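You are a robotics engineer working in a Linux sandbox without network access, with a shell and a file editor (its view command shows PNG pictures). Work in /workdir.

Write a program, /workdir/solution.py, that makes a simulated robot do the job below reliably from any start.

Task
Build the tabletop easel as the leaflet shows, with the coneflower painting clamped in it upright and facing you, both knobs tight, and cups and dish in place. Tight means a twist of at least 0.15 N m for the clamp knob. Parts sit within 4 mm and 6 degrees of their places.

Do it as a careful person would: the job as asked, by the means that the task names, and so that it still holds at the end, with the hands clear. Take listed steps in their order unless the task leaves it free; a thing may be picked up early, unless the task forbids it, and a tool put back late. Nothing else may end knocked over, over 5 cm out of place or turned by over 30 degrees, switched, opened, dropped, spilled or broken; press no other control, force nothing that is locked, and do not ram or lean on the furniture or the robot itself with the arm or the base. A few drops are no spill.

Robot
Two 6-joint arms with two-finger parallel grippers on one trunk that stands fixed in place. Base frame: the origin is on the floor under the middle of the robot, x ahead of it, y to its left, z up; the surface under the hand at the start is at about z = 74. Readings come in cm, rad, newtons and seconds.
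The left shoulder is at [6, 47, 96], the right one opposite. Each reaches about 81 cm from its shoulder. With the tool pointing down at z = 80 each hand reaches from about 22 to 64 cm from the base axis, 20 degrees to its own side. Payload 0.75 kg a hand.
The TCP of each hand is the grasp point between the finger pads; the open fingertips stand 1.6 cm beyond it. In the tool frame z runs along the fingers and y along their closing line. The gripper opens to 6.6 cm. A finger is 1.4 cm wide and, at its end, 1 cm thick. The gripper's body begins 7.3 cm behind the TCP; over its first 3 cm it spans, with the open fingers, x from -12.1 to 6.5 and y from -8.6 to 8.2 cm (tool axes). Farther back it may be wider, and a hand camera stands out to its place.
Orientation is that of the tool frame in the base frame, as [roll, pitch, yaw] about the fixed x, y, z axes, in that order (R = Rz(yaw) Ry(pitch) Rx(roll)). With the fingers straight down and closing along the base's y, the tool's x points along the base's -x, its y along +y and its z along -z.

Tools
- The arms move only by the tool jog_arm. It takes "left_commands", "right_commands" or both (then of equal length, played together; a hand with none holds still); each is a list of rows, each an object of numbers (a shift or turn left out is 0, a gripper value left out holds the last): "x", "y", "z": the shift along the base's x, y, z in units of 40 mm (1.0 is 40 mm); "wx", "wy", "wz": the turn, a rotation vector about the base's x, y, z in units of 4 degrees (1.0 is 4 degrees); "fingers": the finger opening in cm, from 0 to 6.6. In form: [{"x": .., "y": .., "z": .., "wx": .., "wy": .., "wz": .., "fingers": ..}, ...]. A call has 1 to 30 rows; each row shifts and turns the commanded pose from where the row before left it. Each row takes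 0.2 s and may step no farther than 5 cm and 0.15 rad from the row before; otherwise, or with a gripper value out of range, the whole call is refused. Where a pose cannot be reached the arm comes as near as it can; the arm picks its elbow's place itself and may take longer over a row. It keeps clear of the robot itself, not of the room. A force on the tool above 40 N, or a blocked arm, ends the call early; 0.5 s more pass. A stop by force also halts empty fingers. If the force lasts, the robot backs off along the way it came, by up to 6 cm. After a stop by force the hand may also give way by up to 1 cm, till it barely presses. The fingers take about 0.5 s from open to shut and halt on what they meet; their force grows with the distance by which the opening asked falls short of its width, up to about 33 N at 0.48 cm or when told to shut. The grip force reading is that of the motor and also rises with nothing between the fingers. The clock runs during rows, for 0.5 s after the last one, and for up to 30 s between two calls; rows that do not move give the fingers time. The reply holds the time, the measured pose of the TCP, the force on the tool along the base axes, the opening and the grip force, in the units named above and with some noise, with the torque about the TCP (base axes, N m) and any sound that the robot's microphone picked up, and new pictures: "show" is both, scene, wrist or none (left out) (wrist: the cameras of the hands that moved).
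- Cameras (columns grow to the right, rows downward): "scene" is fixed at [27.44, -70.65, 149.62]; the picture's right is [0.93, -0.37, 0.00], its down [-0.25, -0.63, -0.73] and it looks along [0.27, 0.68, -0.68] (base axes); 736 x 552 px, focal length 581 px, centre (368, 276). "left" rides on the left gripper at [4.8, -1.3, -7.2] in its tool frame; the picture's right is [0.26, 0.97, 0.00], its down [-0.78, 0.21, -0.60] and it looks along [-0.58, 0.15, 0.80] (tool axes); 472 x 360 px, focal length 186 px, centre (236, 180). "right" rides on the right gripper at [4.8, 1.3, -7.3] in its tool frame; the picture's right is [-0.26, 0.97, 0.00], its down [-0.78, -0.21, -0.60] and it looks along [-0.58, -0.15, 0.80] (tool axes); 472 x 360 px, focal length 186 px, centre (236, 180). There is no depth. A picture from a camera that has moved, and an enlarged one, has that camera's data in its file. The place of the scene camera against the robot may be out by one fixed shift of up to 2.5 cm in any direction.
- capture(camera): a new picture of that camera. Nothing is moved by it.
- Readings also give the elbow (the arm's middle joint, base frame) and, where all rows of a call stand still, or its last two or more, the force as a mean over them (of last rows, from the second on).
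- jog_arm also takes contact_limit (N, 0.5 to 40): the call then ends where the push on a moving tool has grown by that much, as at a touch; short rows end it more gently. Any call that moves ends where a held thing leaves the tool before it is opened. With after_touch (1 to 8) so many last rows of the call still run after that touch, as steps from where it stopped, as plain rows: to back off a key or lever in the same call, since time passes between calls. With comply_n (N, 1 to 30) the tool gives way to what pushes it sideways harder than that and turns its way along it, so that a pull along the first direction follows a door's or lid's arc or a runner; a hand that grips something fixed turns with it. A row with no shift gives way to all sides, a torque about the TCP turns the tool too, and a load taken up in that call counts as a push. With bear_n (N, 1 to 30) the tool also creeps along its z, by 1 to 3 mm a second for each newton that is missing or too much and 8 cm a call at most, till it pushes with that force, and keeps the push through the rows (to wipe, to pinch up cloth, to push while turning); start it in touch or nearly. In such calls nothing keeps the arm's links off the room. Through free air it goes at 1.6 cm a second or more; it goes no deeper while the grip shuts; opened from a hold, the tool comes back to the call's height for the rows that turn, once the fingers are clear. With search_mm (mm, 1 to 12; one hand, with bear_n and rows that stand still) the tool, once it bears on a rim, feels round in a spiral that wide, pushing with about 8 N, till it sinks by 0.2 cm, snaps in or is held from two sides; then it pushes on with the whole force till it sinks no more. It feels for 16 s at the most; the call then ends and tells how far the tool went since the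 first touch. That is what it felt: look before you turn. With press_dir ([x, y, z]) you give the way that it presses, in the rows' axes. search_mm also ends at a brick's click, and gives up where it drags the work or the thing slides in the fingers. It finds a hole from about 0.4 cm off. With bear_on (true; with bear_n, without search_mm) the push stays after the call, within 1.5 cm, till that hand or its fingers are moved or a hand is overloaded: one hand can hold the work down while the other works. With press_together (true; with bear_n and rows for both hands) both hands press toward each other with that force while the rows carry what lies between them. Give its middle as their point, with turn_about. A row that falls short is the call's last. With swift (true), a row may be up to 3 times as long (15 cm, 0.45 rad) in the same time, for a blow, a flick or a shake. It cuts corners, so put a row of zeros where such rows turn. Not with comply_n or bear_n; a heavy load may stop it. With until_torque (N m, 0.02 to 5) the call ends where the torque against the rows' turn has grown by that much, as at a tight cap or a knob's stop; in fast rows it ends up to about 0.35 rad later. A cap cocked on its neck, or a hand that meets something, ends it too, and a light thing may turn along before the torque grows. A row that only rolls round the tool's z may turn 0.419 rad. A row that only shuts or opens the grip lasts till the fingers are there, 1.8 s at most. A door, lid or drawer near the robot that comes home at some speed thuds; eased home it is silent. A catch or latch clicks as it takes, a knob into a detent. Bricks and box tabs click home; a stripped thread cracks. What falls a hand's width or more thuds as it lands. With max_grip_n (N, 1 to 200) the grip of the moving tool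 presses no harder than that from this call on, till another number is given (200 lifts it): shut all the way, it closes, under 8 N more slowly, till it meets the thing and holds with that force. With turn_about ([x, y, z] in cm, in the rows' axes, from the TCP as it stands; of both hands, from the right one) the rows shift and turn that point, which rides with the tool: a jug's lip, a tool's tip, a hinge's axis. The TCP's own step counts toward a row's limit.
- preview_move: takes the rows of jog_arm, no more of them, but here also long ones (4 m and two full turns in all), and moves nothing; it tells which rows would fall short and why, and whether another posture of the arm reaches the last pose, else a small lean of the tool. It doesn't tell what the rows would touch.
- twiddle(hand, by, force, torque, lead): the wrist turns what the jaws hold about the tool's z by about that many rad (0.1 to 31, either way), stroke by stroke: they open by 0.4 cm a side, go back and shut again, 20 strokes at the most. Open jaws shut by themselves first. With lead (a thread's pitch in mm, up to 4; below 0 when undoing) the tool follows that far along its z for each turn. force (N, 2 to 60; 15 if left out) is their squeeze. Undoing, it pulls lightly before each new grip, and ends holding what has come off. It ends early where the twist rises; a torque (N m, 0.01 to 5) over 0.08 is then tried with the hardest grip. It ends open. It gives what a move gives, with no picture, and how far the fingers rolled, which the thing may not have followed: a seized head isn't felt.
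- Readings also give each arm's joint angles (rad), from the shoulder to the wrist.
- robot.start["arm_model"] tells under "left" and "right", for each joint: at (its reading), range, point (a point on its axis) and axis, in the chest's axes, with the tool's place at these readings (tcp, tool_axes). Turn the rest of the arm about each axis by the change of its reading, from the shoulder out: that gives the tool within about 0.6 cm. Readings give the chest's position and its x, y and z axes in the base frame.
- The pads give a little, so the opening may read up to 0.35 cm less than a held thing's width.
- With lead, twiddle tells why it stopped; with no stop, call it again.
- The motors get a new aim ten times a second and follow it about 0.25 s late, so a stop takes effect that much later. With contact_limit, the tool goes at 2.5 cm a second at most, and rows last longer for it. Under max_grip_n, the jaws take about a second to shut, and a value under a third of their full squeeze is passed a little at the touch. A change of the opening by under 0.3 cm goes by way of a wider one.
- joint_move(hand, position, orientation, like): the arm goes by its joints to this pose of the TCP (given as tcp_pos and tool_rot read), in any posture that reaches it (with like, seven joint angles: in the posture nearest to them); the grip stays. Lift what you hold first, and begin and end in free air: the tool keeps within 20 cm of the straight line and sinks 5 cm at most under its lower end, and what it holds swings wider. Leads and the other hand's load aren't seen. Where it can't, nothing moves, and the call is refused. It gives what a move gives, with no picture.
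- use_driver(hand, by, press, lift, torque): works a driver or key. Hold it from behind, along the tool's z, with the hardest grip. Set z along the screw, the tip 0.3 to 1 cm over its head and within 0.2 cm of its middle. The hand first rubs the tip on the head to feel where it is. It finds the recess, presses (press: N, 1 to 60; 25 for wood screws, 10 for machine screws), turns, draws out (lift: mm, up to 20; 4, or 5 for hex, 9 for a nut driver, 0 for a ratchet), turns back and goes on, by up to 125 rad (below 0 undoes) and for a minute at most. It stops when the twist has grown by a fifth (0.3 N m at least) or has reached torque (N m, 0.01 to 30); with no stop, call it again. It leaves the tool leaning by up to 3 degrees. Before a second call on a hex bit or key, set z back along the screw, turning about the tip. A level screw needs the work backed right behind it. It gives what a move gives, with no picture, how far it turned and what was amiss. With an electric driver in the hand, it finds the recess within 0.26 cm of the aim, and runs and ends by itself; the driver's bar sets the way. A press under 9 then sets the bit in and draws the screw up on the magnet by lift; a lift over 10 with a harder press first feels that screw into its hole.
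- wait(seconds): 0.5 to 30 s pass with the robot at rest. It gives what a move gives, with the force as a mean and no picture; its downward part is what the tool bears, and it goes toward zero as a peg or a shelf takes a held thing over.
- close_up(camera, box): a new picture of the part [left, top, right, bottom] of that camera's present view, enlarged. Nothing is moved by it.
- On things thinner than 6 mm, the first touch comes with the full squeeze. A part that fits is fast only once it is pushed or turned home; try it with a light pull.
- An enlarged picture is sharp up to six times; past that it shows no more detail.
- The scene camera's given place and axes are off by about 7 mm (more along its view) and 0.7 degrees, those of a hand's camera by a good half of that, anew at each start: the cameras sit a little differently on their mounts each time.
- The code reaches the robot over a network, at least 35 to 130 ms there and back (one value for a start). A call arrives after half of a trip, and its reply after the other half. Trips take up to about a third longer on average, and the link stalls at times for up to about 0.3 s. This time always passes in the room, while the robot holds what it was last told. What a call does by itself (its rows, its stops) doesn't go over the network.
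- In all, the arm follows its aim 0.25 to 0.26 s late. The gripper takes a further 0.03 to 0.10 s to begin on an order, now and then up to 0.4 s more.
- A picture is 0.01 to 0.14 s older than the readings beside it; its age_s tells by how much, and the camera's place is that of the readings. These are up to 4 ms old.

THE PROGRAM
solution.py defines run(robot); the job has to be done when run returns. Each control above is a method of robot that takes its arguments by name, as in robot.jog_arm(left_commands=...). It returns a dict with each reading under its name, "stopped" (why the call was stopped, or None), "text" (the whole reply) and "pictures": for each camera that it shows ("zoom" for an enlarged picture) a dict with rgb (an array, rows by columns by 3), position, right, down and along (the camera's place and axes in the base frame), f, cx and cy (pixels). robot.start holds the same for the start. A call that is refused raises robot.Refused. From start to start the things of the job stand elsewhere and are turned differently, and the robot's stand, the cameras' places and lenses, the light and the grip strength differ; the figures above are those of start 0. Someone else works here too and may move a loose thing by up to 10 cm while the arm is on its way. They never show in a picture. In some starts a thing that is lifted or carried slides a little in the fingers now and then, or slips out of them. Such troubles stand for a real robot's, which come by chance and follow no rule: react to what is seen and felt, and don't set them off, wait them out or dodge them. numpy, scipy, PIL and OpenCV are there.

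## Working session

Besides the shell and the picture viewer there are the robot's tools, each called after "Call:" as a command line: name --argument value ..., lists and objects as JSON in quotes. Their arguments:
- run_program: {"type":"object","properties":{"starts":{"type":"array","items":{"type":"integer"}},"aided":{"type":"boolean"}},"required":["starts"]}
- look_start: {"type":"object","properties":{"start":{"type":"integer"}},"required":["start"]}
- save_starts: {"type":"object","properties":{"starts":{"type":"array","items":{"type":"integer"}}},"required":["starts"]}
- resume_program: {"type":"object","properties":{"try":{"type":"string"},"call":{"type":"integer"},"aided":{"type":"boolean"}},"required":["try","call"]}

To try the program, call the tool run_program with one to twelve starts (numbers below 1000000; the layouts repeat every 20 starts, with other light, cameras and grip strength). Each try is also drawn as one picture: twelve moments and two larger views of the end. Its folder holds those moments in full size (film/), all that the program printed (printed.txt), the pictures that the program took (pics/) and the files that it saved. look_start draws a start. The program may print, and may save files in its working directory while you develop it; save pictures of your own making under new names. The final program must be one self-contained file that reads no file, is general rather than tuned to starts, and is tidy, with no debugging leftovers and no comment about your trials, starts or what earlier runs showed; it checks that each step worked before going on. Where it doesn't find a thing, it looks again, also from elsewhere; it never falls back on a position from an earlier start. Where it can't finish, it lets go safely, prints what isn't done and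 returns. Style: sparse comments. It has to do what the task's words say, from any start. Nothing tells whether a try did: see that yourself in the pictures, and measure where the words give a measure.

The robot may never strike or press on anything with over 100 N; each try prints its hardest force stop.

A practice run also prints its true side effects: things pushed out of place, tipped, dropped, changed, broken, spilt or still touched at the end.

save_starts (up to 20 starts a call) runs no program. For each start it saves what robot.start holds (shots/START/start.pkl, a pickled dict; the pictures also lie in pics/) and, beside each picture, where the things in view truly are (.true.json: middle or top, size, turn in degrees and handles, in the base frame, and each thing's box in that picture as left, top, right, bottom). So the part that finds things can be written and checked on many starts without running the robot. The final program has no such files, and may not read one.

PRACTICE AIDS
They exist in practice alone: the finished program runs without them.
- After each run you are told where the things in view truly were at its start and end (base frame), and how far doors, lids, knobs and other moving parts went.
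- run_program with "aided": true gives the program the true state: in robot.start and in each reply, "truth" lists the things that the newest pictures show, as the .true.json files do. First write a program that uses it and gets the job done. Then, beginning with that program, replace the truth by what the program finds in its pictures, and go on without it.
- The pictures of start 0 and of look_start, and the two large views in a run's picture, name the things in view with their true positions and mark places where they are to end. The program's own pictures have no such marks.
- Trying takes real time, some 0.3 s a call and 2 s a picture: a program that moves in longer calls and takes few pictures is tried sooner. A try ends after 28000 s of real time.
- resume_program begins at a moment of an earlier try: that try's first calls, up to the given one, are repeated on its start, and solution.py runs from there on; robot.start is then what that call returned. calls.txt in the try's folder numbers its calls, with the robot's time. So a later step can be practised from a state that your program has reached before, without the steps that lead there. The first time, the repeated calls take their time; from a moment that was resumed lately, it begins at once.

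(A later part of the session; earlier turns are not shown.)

Call:
run_program --starts '[40,41,42,43,49,50,52,55,56,59]' --aided true

```text
start 40: the program ran to its end; ended at 2656 s after 1354 calls; force stops 0; side effects: none; picture: runs/029_start40/film.png
truly, at the start (base frame, cm): easel base middle [44.8, -6.0, 78.3], turned -90.0 degrees; easel upright middle [48.7, 13.9, 76.6], turned -90.0 degrees; stop peg middle [55.1, -36.0, 76.8], turned 53.0 degrees; water cup middle [62.4, 38.9, 75.8], turned 91.0 degrees; easel upright middle [48.7, 8.9, 76.6], turned -90.0 degrees; stop peg middle [66.4, -11.7, 75.8], turned -93.0 degrees; water cup middle [68.1, 14.9, 76.5], turned 41.0 degrees; easel ledge middle [37.4, -29.5, 76.2], turned -90.0 degrees; coneflower painting middle [44.5, 26.7, 76.7], turned -90.0 degrees; top clamp middle [45.7, -33.0, 76.6], turned -81.0 degrees; head rail middle [73.9, -31.7, 74.6], turned 51.0 degrees; porcelain dish middle [59.1, -23.1, 76.0], turned 12.0 degrees; clamp knob middle [59.4, -9.2, 75.9], turned -13.0 degrees; clamp knob middle [60.2, -30.7, 75.9], turned 39.0 degrees; easel board middle [50.5, -6.0, 75.6], turned -90.0 degrees
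truly, at the end (base frame, cm): easel base middle [45.4, -6.4, 78.3], turned -91.0 degrees; easel upright middle [50.2, -11.9, 89.8], turned -91.0 degrees; stop peg middle [48.3, -11.9, 83.9], turned 97.0 degrees; water cup middle [39.0, -13.5, 78.2], turned 104.0 degrees; easel upright middle [50.3, -1.0, 89.8], turned -91.0 degrees; stop peg middle [48.5, -0.9, 83.9], turned -83.0 degrees; water cup middle [39.2, 0.9, 78.3], turned -56.0 degrees; easel ledge middle [48.3, -6.4, 85.8], turned -91.0 degrees; coneflower painting middle [49.6, -6.2, 91.6], turned -91.0 degrees; top clamp middle [51.6, -6.4, 97.2], turned -91.0 degrees; head rail middle [52.7, -6.4, 100.9], turned 89.0 degrees; porcelain dish middle [39.2, -6.3, 77.3], turned -91.0 degrees; clamp knob middle [53.0, -1.0, 102.3], turned -180.0 degrees; clamp knob middle [52.9, -11.9, 102.3], turned -149.0 degrees
The easel is built.

start 41: the program ran to its end; ended at 1667 s after 1004 calls; force stops 0; side effects: none; picture: runs/029_start41/film.png
truly, at the start (base frame, cm): easel base middle [44.5, -6.6, 78.3], turned -91.0 degrees; easel upright middle [48.6, 13.3, 76.6], turned -91.0 degrees; stop peg middle [64.1, 9.8, 76.8], turned 42.0 degrees; water cup middle [67.1, 34.3, 76.9], turned -63.0 degrees; easel upright middle [48.6, 8.3, 76.6], turned -91.0 degrees; stop peg middle [70.6, -34.5, 75.7], turned -66.0 degrees; water cup middle [53.5, 39.3, 75.8], turned 32.0 degrees; easel ledge middle [34.6, -39.5, 76.2], turned 88.0 degrees; coneflower painting middle [61.1, 22.4, 75.3], turned -163.0 degrees; top clamp middle [53.0, -35.9, 75.9], turned -23.0 degrees; head rail middle [64.7, -31.7, 75.7], turned -85.0 degrees; porcelain dish middle [69.3, -12.4, 75.5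], turned 9.0 degrees; clamp knob middle [48.0, 17.6, 75.9], turned 148.0 degrees; clamp knob middle [58.7, -23.2, 75.9], turned 69.0 degrees; easel board middle [50.2, -6.7, 75.6], turned -91.0 degrees
truly, at the end (base frame, cm): easel base middle [44.6, -6.7, 78.3], turned -90.0 degrees; easel upright middle [49.3, -12.3, 89.8], turned -90.0 degrees; water cup middle [71.2, 34.5, 76.1], turned -91.0 degrees; easel upright middle [49.4, -1.3, 89.8], turned -90.0 degrees; water cup middle [53.3, 40.0, 75.8], turned 26.0 degrees; easel ledge middle [47.4, -6.7, 85.8], turned -90.0 degrees; coneflower painting middle [61.1, 26.7, 75.3], turned -176.0 degrees; top clamp middle [53.0, -35.9, 75.9], turned -23.0 degrees; head rail middle [64.7, -31.7, 75.7], turned -85.0 degrees; porcelain dish middle [69.3, -12.4, 75.5], turned 8.0 degrees; clamp knob middle [48.0, 17.6, 75.9], turned 148.0 degrees; clamp knob middle [58.7, -23.2, 75.9], turned 69.0 degrees; tabletop easel leaflet middle [86.2, 25.8, 87.3], turned -91.0 degrees; easel board middle [50.2, -6.7, 75.6], turned -91.0 degrees
CAPPED

start 42: the program ran to its end; ended at 473 s after 284 calls; force stops 0; side effects: te upright0 is still touched; picture: runs/029_start42/film.png
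truly, at the start (base frame, cm): easel base middle [44.3, -6.0, 78.3], turned -90.0 degrees; easel upright middle [48.3, 13.9, 76.6], turned -90.0 degrees; stop peg middle [44.1, 17.4, 76.8], turned 106.0 degrees; water cup middle [65.3, 37.2, 76.5], turned 95.0 degrees; easel upright middle [48.3, 8.9, 76.6], turned -90.0 degrees; stop peg middle [56.5, 5.0, 76.8], turned 65.0 degrees; water cup middle [53.9, 25.2, 76.9], turned 175.0 degrees; easel ledge middle [36.8, -29.5, 76.2], turned -90.0 degrees; coneflower painting middle [44.2, 26.7, 76.7], turned -90.0 degrees; top clamp middle [46.9, -29.5, 76.7], turned -90.0 degrees; head rail middle [57.3, -22.6, 75.7], turned -26.0 degrees; porcelain dish middle [71.4, -27.2, 74.9], turned 150.0 degrees; clamp knob middle [69.5, -18.5, 74.8], turned -179.0 degrees; clamp knob middle [63.9, 5.3, 75.9], turned 13.0 degrees; easel board middle [50.0, -6.0, 75.6], turned -90.0 degrees
truly, at the end (base frame, cm): easel base middle [44.3, -5.8, 78.3], turned -89.0 degrees; easel upright middle [50.0, -11.1, 95.4], turned -90.0 degrees; stop peg middle [44.1, 17.4, 76.8], turned 106.0 degrees; water cup middle [65.3, 37.2, 76.5], turned 96.0 degrees; easel upright middle [49.1, -0.2, 89.8], turned -89.0 degrees; stop peg middle [34.9, 40.4, 75.7], turned -4.0 degrees; water cup middle [53.9, 25.2, 76.9], turned 175.0 degrees; easel ledge middle [36.8, -29.5, 76.2], turned -90.0 degrees; coneflower painting middle [44.2, 26.7, 76.7], turned -90.0 degrees; top clamp middle [46.9, -29.5, 76.7], turned -90.0 degrees; head rail middle [57.3, -22.6, 75.7], turned -26.0 degrees; porcelain dish middle [71.4, -27.2, 74.9], turned 150.0 degrees; clamp knob middle [69.5, -18.5, 74.8], turned -179.0 degrees; clamp knob middle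 [63.9, 5.3, 75.9], turned 13.0 degrees; easel board middle [50.0, -6.0, 75.6], turned -90.0 degrees
CAPPED

start 43: the program ran to its end; ended at 869 s after 389 calls; force stops 0; side effects: none; picture: runs/029_start43/film.png
truly, at the start (base frame, cm): easel base middle [39.9, -1.0, 78.3], turned -90.0 degrees; easel upright middle [43.7, 18.9, 76.6], turned -90.0 degrees; stop peg middle [63.1, 4.6, 75.7], turned 98.0 degrees; water cup middle [63.0, 44.2, 75.8], turned 26.0 degrees; easel upright middle [43.7, 13.9, 76.6], turned -90.0 degrees; stop peg middle [40.7, 22.3, 76.8], turned -74.0 degrees; water cup middle [51.5, 28.6, 76.9], turned -64.0 degrees; easel ledge middle [31.8, -22.7, 76.2], turned 100.0 degrees; coneflower painting middle [39.5, 31.7, 76.7], turned -90.0 degrees; top clamp middle [51.2, -19.7, 75.9], turned -155.0 degrees; head rail middle [53.0, -33.6, 75.7], turned -174.0 degrees; porcelain dish middle [65.3, -4.9, 75.5], turned -45.0 degrees; clamp knob middle [59.9, 22.2, 75.9], turned 21.0 degrees; clamp knob middle [54.5, -10.5, 75.9], turned -120.0 degrees; easel board middle [45.5, -1.0, 75.6], turned -90.0 degrees
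truly, at the end (base frame, cm): easel base middle [40.2, -1.1, 78.3], turned -90.0 degrees; easel upright middle [45.0, -6.6, 89.8], turned -90.0 degrees; stop peg middle [53.4, 36.0, 75.8], turned 10.0 degrees; water cup middle [63.0, 44.2, 75.8], turned 26.0 degrees; easel upright middle [45.0, 4.4, 89.8], turned 90.0 degrees; stop peg middle [43.1, 4.4, 83.9], turned -82.0 degrees; water cup middle [51.5, 28.6, 76.9], turned -64.0 degrees; easel ledge middle [31.8, -22.7, 76.2], turned 100.0 degrees; coneflower painting middle [39.5, 31.7, 76.7], turned -90.0 degrees; top clamp middle [51.2, -19.7, 75.9], turned -155.0 degrees; head rail middle [53.0, -33.6, 75.7], turned -174.0 degrees; porcelain dish middle [61.2, -9.3, 76.0], turned -54.0 degrees; clamp knob middle [59.9, 22.2, 75.9], turned 21.0 degrees; clamp knob middle [54.5, -10.5, 75.9], turned -120.0 degrees
CAPPED

start 49: the program ran to its end; ended at 3160 s after 1557 calls; force stops 0; side effects: te base is still touched; picture: runs/029_start49/film.png
truly, at the start (base frame, cm): easel base middle [39.8, 9.0, 78.3], turned -90.0 degrees; easel upright middle [43.7, 28.9, 76.6], turned -90.0 degrees; stop peg middle [60.4, -4.2, 76.8], turned 169.0 degrees; water cup middle [59.8, 48.6, 76.9], turned -90.0 degrees; easel upright middle [43.7, 23.9, 76.6], turned -90.0 degrees; stop peg middle [44.1, -10.7, 76.8], turned -89.0 degrees; water cup middle [51.3, 38.0, 76.9], turned 176.0 degrees; easel ledge middle [32.4, -14.5, 76.2], turned -90.0 degrees; coneflower painting middle [39.5, 41.7, 76.7], turned -90.0 degrees; top clamp middle [46.9, -22.6, 75.9], turned -68.0 degrees; head rail middle [61.9, -16.3, 75.7], turned -89.0 degrees; porcelain dish middle [54.3, -4.3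, 76.0], turned -70.0 degrees; clamp knob middle [59.7, 31.8, 75.9], turned -70.0 degrees; clamp knob middle [65.8, 10.2, 74.8], turned -23.0 degrees; easel board middle [45.5, 9.0, 75.6], turned -90.0 degrees
truly, at the end (base frame, cm): easel base middle [40.6, 9.6, 78.3], turned -92.0 degrees; easel upright middle [45.2, 4.0, 89.8], turned -92.0 degrees; stop peg middle [43.7, 15.1, 83.9], turned -84.0 degrees; water cup middle [60.1, 49.0, 76.9], turned -90.0 degrees; easel upright middle [45.5, 15.0, 89.8], turned -92.0 degrees; stop peg middle [43.3, 4.0, 83.9], turned 64.0 degrees; water cup middle [51.6, 38.4, 76.9], turned 176.0 degrees; easel ledge middle [43.4, 9.6, 85.8], turned -92.0 degrees; coneflower painting middle [44.6, 9.2, 91.6], turned -92.0 degrees; top clamp middle [46.7, 9.5, 97.2], turned -92.0 degrees; head rail middle [47.8, 9.4, 100.9], turned -93.0 degrees; porcelain dish middle [54.5, -3.9, 76.0], turned -70.0 degrees; clamp knob middle [48.2, 14.9, 102.3], turned 134.0 degrees; easel board middle [45.7, 9.4, 75.6], turned -90.0 degrees; tabletop easel leaflet middle [75.5, 39.2, 87.3], turned -90.0 degrees
CAPPED

start 50: the program ran to its end; ended at 1080 s after 647 calls; force stops 0; side effects: te upright0 is still touched; picture: runs/029_start50/film.png
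truly, at the start (base frame, cm): easel base middle [41.2, -2.0, 78.3], turned 176.0 degrees; easel upright middle [43.7, 18.9, 76.6], turned -90.0 degrees; stop peg middle [28.2, 18.0, 75.7], turned 113.0 degrees; water cup middle [50.1, 30.6, 76.9], turned -45.0 degrees; easel upright middle [43.7, 13.9, 76.6], turned -90.0 degrees; stop peg middle [60.6, 14.6, 76.8], turned 72.0 degrees; water cup middle [63.2, 9.3, 76.5], turned 121.0 degrees; easel ledge middle [32.4, -24.5, 76.2], turned -90.0 degrees; coneflower painting middle [39.5, 31.7, 76.7], turned -90.0 degrees; top clamp middle [42.5, -24.5, 76.7], turned -90.0 degrees; head rail middle [54.9, -31.3, 75.7], turned -168.0 degrees; porcelain dish middle [66.8, -20.3, 74.9], turned 74.0 degrees; clamp knob middle [30.5, 23.1, 75.9], turned -169.0 degrees; clamp knob middle [47.7, -18.9, 75.9], turned -154.0 degrees; easel board middle [45.5, -1.0, 75.6], turned -90.0 degrees
truly, at the end (base frame, cm): easel base middle [41.4, -2.1, 78.3], turned -84.0 degrees; easel upright middle [5.4, -67.9, 110.2], turned -90.0 degrees; stop peg middle [28.2, 18.0, 75.7], turned 113.0 degrees; water cup middle [50.1, 30.6, 76.9], turned -45.0 degrees; easel upright middle [45.7, 3.9, 89.8], turned -84.0 degrees; stop peg middle [60.6, 14.6, 76.8], turned 72.0 degrees; water cup middle [63.4, 9.4, 76.4], turned 121.0 degrees; easel ledge middle [32.3, -24.5, 76.2], turned -91.0 degrees; coneflower painting middle [39.5, 31.7, 76.7], turned -90.0 degrees; top clamp middle [39.9, -24.7, 76.4], turned -113.0 degrees; head rail middle [54.9, -31.3, 75.7], turned -168.0 degrees; porcelain dish middle [66.8, -20.3, 74.9], turned 74.0 degrees; clamp knob middle [30.5, 23.1, 75.9], turned -169.0 degrees; clamp knob middle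 [47.7, -18.9, 75.9], turned -154.0 degrees
CAPPED

start 52: the program ran to its end; ended at 2226 s after 1124 calls; force stops 0; side effects: none; picture: runs/029_start52/film.png
truly, at the start (base frame, cm): easel base middle [39.9, -1.0, 78.3], turned -90.0 degrees; easel upright middle [43.7, 18.9, 76.6], turned -90.0 degrees; stop peg middle [56.5, 5.8, 76.8], turned -60.0 degrees; water cup middle [51.3, 45.0, 75.8], turned -64.0 degrees; easel upright middle [43.7, 13.9, 76.6], turned -90.0 degrees; stop peg middle [52.5, 2.5, 76.8], turned -19.0 degrees; water cup middle [61.1, 26.1, 76.9], turned -93.0 degrees; easel ledge middle [32.4, -24.5, 76.2], turned -90.0 degrees; coneflower painting middle [39.5, 31.7, 76.7], turned -90.0 degrees; top clamp middle [43.1, -28.4, 76.6], turned -100.0 degrees; head rail middle [49.5, -24.5, 75.7], turned -90.0 degrees; porcelain dish middle [64.4, -17.9, 74.9], turned 92.0 degrees; clamp knob middle [55.4, -20.9, 75.9], turned -92.0 degrees; clamp knob middle [63.2, -29.1, 75.0], turned -152.0 degrees; easel board middle [45.5, -1.0, 75.6], turned -90.0 degrees; tabletop easel leaflet middle [78.6, 35.9, 87.3], turned -84.0 degrees
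truly, at the end (base frame, cm): easel base middle [40.0, -1.0, 78.3], turned -90.0 degrees; easel upright middle [44.9, -6.5, 89.8], turned -90.0 degrees; stop peg middle [43.0, 4.4, 83.9], turned -117.0 degrees; water cup middle [33.7, -8.3, 78.2], turned -173.0 degrees; easel upright middle [44.9, 4.4, 89.8], turned -90.0 degrees; stop peg middle [43.0, -6.5, 83.9], turned -89.0 degrees; water cup middle [33.7, 6.3, 78.2], turned -113.0 degrees; easel ledge middle [42.9, -1.0, 85.8], turned -90.0 degrees; coneflower painting middle [44.2, -0.9, 91.6], turned -90.0 degrees; top clamp middle [46.2, -1.0, 97.2], turned -90.0 degrees; head rail middle [47.3, -1.1, 100.9], turned -91.0 degrees; porcelain dish middle [33.8, -0.9, 77.3], turned 90.0 degrees; clamp knob middle [47.6, 4.4, 102.3], turned 88.0 degrees; clamp knob middle [47.6, -6.5, 102.3], turned 159.0 degrees
The easel is built.

start 55: the program ran to its end; ended at 1150 s after 794 calls; force stops 0; side effects: none; picture: runs/029_start55/film.png
truly, at the start (base frame, cm): easel base middle [43.5, -5.9, 78.3], turned -91.0 degrees; easel upright middle [47.8, 13.9, 76.6], turned -91.0 degrees; stop peg middle [70.2, -22.2, 75.7], turned 75.0 degrees; water cup middle [65.6, 13.4, 76.9], turned 177.0 degrees; easel upright middle [47.7, 8.9, 76.6], turned -91.0 degrees; stop peg middle [68.8, -27.8, 75.7], turned 78.0 degrees; water cup middle [54.6, 22.8, 76.9], turned 105.0 degrees; easel ledge middle [35.8, -33.7, 76.2], turned 60.0 degrees; coneflower painting middle [43.9, 26.8, 76.7], turned -91.0 degrees; top clamp middle [45.7, -29.4, 76.7], turned -91.0 degrees; head rail middle [52.7, -29.6, 75.7], turned -91.0 degrees; porcelain dish middle [61.4, -26.4, 76.0], turned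 106.0 degrees; clamp knob middle [64.7, -12.3, 75.9], turned 23.0 degrees; clamp knob middle [72.1, -17.8, 74.8], turned -14.0 degrees; easel board middle [49.2, -6.0, 75.6], turned -91.0 degrees
truly, at the end (base frame, cm): easel base middle [43.6, -5.9, 78.3], turned -91.0 degrees; easel upright middle [48.2, -11.6, 89.8], turned -91.0 degrees; stop peg middle [46.6, -0.5, 83.9], turned -98.0 degrees; water cup middle [65.6, 13.4, 76.9], turned 177.0 degrees; easel upright middle [48.5, -0.6, 89.8], turned -91.0 degrees; stop peg middle [46.3, -11.5, 83.9], turned -103.0 degrees; water cup middle [54.6, 22.8, 76.9], turned 105.0 degrees; easel ledge middle [46.4, -6.1, 85.8], turned -91.0 degrees; coneflower painting middle [47.8, -6.2, 91.6], turned -91.0 degrees; top clamp middle [49.7, -6.1, 97.2], turned -91.0 degrees; head rail middle [50.9, -6.2, 100.9], turned -91.0 degrees; porcelain dish middle [61.4, -26.4, 76.0], turned 106.0 degrees; clamp knob middle [35.2, -20.5, 75.9], turned -31.0 degrees; clamp knob middle [59.0, -3.2, 75.9], turned -55.0 degrees; easel board middle [49.2, -6.0, 75.6], turned -91.0 degrees
CAPPED

start 56: the program ran to its end; ended at 3198 s after 1435 calls; force stops 0; side effects: te base is still touched; picture: runs/029_start56/film.png
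truly, at the start (base frame, cm): easel base middle [38.0, -2.9, 78.3], turned -91.0 degrees; easel upright middle [42.1, 17.0, 76.6], turned -91.0 degrees; stop peg middle [46.3, 27.2, 76.8], turned 65.0 degrees; water cup middle [60.6, 44.4, 75.8], turned 166.0 degrees; easel upright middle [42.0, 12.0, 76.6], turned -91.0 degrees; stop peg middle [59.6, 17.9, 76.8], turned 48.0 degrees; water cup middle [58.1, 25.4, 76.9], turned 82.0 degrees; easel ledge middle [31.6, -31.9, 76.2], turned 90.0 degrees; coneflower painting middle [38.0, 29.8, 76.7], turned -91.0 degrees; top clamp middle [40.3, -26.4, 76.7], turned -91.0 degrees; head rail middle [56.0, -17.4, 75.7], turned -173.0 degrees; porcelain dish middle [62.9, -29.7, 75.5], turned 171.0 degrees; clamp knob middle [58.4, 1.2, 75.9], turned 159.0 degrees; clamp knob middle [61.1, -6.0, 75.2], turned -69.0 degrees; easel board middle [43.6, -2.9, 75.6], turned -91.0 degrees
truly, at the end (base frame, cm): easel base middle [38.3, -3.0, 78.3], turned -90.0 degrees; easel upright middle [43.0, -8.5, 89.8], turned -91.0 degrees; stop peg middle [41.2, -8.4, 83.9], turned 90.0 degrees; water cup middle [60.6, 44.4, 75.8], turned 166.0 degrees; easel upright middle [43.1, 2.5, 89.8], turned -90.0 degrees; stop peg middle [41.2, 2.5, 83.9], turned -101.0 degrees; water cup middle [58.2, 25.4, 76.9], turned 82.0 degrees; easel ledge middle [41.1, -3.0, 85.8], turned -90.0 degrees; coneflower painting middle [42.3, -2.4, 91.6], turned -91.0 degrees; top clamp middle [44.4, -3.0, 97.2], turned -90.0 degrees; head rail middle [45.4, -3.0, 101.0], turned -91.0 degrees; porcelain dish middle [63.5, -29.6, 74.9], turned 175.0 degrees; clamp knob middle [45.6, -8.5, 102.3], turned 46.0 degrees; clamp knob middle [45.7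, 2.5, 102.3], turned -137.0 degrees; easel board middle [43.8, -3.0, 75.6], turned -91.0 degrees
CAPPED

start 59: the program ran to its end; ended at 1459 s after 722 calls; force stops 0; side effects: none; picture: runs/029_start59/film.png
truly, at the start (base frame, cm): easel base middle [39.8, 9.0, 78.3], turned -90.0 degrees; easel upright middle [43.7, 28.9, 76.6], turned -90.0 degrees; stop peg middle [62.4, -11.2, 75.7], turned 174.0 degrees; water cup middle [53.3, 14.5, 76.9], turned 84.0 degrees; easel upright middle [43.7, 23.9, 76.6], turned -90.0 degrees; stop peg middle [46.3, 33.9, 76.8], turned 69.0 degrees; water cup middle [64.0, 22.9, 76.3], turned 124.0 degrees; easel ledge middle [33.7, -15.0, 76.2], turned 112.0 degrees; coneflower painting middle [47.8, 55.8, 74.8], turned 3.0 degrees; top clamp middle [42.5, -14.5, 76.7], turned -90.0 degrees; head rail middle [49.5, -14.5, 75.7], turned -90.0 degrees; porcelain dish middle [65.9, -17.1, 75.5], turned -158.0 degrees; clamp knob middle [60.6, -4.8, 75.9], turned 78.0 degrees; clamp knob middle [66.3, -6.7, 74.8], turned -156.0 degrees; easel board middle [45.5, 9.0, 75.6], turned -90.0 degrees
truly, at the end (base frame, cm): easel base middle [39.8, 9.0, 78.3], turned -90.0 degrees; easel upright middle [43.7, 28.9, 76.6], turned -90.0 degrees; stop peg middle [62.4, -11.2, 75.7], turned 174.0 degrees; water cup middle [53.3, 14.5, 76.9], turned 84.0 degrees; easel upright middle [43.7, 23.9, 76.6], turned -90.0 degrees; stop peg middle [46.3, 33.9, 76.8], turned 69.0 degrees; water cup middle [64.1, 22.9, 76.3], turned 123.0 degrees; easel ledge middle [33.7, -15.0, 76.2], turned 112.0 degrees; coneflower painting middle [52.5, 44.0, 75.3], turned 29.0 degrees; top clamp middle [42.5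, -14.5, 76.7], turned -90.0 degrees; head rail middle [49.5, -14.5, 75.7], turned -90.0 degrees; porcelain dish middle [66.0, -16.8, 75.4], turned -157.0 degrees; clamp knob middle [60.6, -4.8, 75.9], turned 78.0 degrees; clamp knob middle [66.3, -6.7, 74.8], turned -156.0 degrees; tabletop easel leaflet middle [79.0, 45.4, 87.3], turned -90.0 degrees; easel board middle [45.5, 9.0, 75.6], turned -90.0 degrees
CAPPED
```

```bash
cd /workdir; for s in 40 41 42 43 49 50 52 55 56 59; do echo "== $s"; grep -h "MISHAP\|STEP\|CAPPED\|ASIDE\|SITE" runs/029_start$s/log.txt | sed 's/^\([0-9]*\) \([0-9]*\)| STEP \(...\)[a-z]* \(.*\)/\1:\3\4/; s/^\([0-9]*\) \([0-9]*\)| MISHAP \(.*\)/[\1 \3]/; s/^\([0-9]*\) \([0-9]*\)| //; s/\(SITE [0-9]*\.[0-9]\)[0-9]* \([0-9]*\).*/\1 \2/' | cut -c1-80 | tr '\n' ' '; echo; done
```

```text
== 40
ASIDE knob 88:upr1 135:upr-1 202:peg1 274:peg-1 321:led0 406:pai0 464:cla0 516:rai0 593:kno1 918:kno-1 1163:dis0 [1172 the dish is not where it was] 1181:dis0 1221:cup1 1266:cup-1 
== 41
41:upr1 83:upr-1 149:peg1 203:peg-1 255:led0 365:pai0 [465 the painting was not gripped] 474:pai0 [532 the painting was not gripped] 572:pai0 [640 the painting was not gripped] 649:pai0 [712 the painting was not gripped] 751:pai0 [834 the painting was not gripped] 843:pai0 [903 the painting was not gripped] 942:pai0 [1004 the painting was not gripped] CAPPED 
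== 42
ASIDE peg 69:upr1 169:upr-1 [206 the upright is not in the hand as it should be] 218:upr-1 [221 the upright is not in the hand as it should be] [232 no way was found to bring the upright to its place] 242:upr-1 [245 the upright is not in the hand as it should be] 257:upr-1 [260 the upright is not in the hand as it should be] [271 no way was found to bring the upright to its place] 281:upr-1 [284 the upright is not in the hand as it should be] CAPPED 
== 43
ASIDE peg 91:upr1 170:upr-1 221:peg1 283:peg-1 [283 no way was found to bring the peg to its place] 292:peg-1 [292 no way was found to bring the peg to its place] 320:peg-1 [320 no way was found to bring the peg to its place] 326:peg-1 [326 no way was found to bring the peg to its place] 354:peg-1 [354 no way was found to bring the peg to its place] 360:peg-1 [360 no way was found to bring the peg to its place] 389:peg-1 [389 no way was found to bring the peg to its place] CAPPED 
== 49
42:upr1 87:upr-1 133:peg1 306:peg-1 353:led0 431:pai0 481:cla0 634:rai0 709:kno1 [1248 the knob does not get tight] 1260:kno1 CAPPED 
== 50
SITE 1.6 94 66:upr1 [169 the upright sticks] SITE 0.7 4 209:upr1 210:upr-1 [379 the upright does not go in] 390:upr-1 [522 the upright does not go in] [532 no way was found to bring the upright to its place] 540:upr-1 [624 the right arm cannot follow a line] 635:upr-1 [638 the upright is not in the hand as it should be] [647 no way was found to bring the upright to its place] CAPPED 
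== 52
ASIDE peg 68:upr1 107:upr-1 [140 the upright is not home] 156:upr-1 157:peg1 200:peg-1 283:led0 356:pai0 409:cla0 457:rai0 500:kno1 751:kno-1 962:dis0 1002:cup1 1046:cup-1 
== 55
ASIDE knob 65:upr1 114:upr-1 182:peg1 232:peg-1 282:led0 366:pai0 416:cla0 472:rai0 531:kno1 [567 the knob is not home] 590:kno1 [594 the knob can be neither gripped nor pushed] 646:kno1 [650 the knob can be neither gripped nor pushed] 662:kno1 [666 the knob can be neither gripped nor pushed] 718:kno1 [722 the knob can be neither gripped nor pushed] 734:kno1 [738 the knob can be neither gripped nor pushed] 790:kno1 [794 the knob can be neither gripped nor pushed] CAPPED 
== 56
ASIDE knob 69:upr1 123:upr-1 163:peg1 237:peg-1 291:led0 373:pai0 423:cla0 478:rai0 545:kno1 830:kno-1 [1379 the knob does not get tight] 1396:kno-1 CAPPED 
== 59
[154 the painting was not gripped] [228 the painting was not gripped] [329 the painting was not gripped] [495 the painting was not gripped] [564 the painting was not gripped] [642 the painting was not gripped] [722 the painting was not gripped] CAPPED 
```

```bash
cd /workdir; ls; wc -l src/*; df -h . | tail -1; nproc
```

```text
__pycache__
bak
build.sh
cal.pkl
dev.py
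devtail.py
dims.py
ed.py
exp1.py
exp2.py
exp3.py
exp4.py
exp5.py
exp6.py
exp7.py
exp8.py
exp9.py
exp_cal.py
fake.py
lg.sh
lg2.sh
mock.py
mont.py
off.py
old
pics
runs
shots
show.py
solution.py
src
start0
t1.py
t10.py
t11.py
t12.py
t13.py
t2.py
t20.py
t21.py
t22.py
t23.py
t24.py
t25.py
t26.py
t27.py
t28.py
t29.py
t3.py
t30.py
t31.py
t32.py
t33.py
t34.py
t35.py
t36.py
t37.py
t4.py
t5.py
t6.py
t7.py
t8.py
t9.py
v
   353 src/a_geom.py
    95 src/b_parts.py
   223 src/c_vision.py
   182 src/d_find.py
   324 src/e_arm.py
   266 src/f_bench.py
   818 src/g_handling.py
   456 src/h_build.py
    11 src/x_run.py
  2728 total
[ctx8] x_run.py recreated; bak/ has src backups; mock.py RUN = kinematic smoke test (no vision). exp7.py = painting pick experiment
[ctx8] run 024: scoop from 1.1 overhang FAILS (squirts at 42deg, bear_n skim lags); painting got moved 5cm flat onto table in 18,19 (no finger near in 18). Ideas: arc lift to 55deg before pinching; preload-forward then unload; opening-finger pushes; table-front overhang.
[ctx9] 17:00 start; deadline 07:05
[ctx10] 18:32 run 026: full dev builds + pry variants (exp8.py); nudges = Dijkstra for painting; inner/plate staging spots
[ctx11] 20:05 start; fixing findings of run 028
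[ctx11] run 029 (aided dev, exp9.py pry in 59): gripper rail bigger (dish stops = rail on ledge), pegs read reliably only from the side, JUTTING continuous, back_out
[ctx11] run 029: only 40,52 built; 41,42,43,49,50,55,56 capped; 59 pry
/dev/vda        252G  6.1G   76G   8% /
2
```

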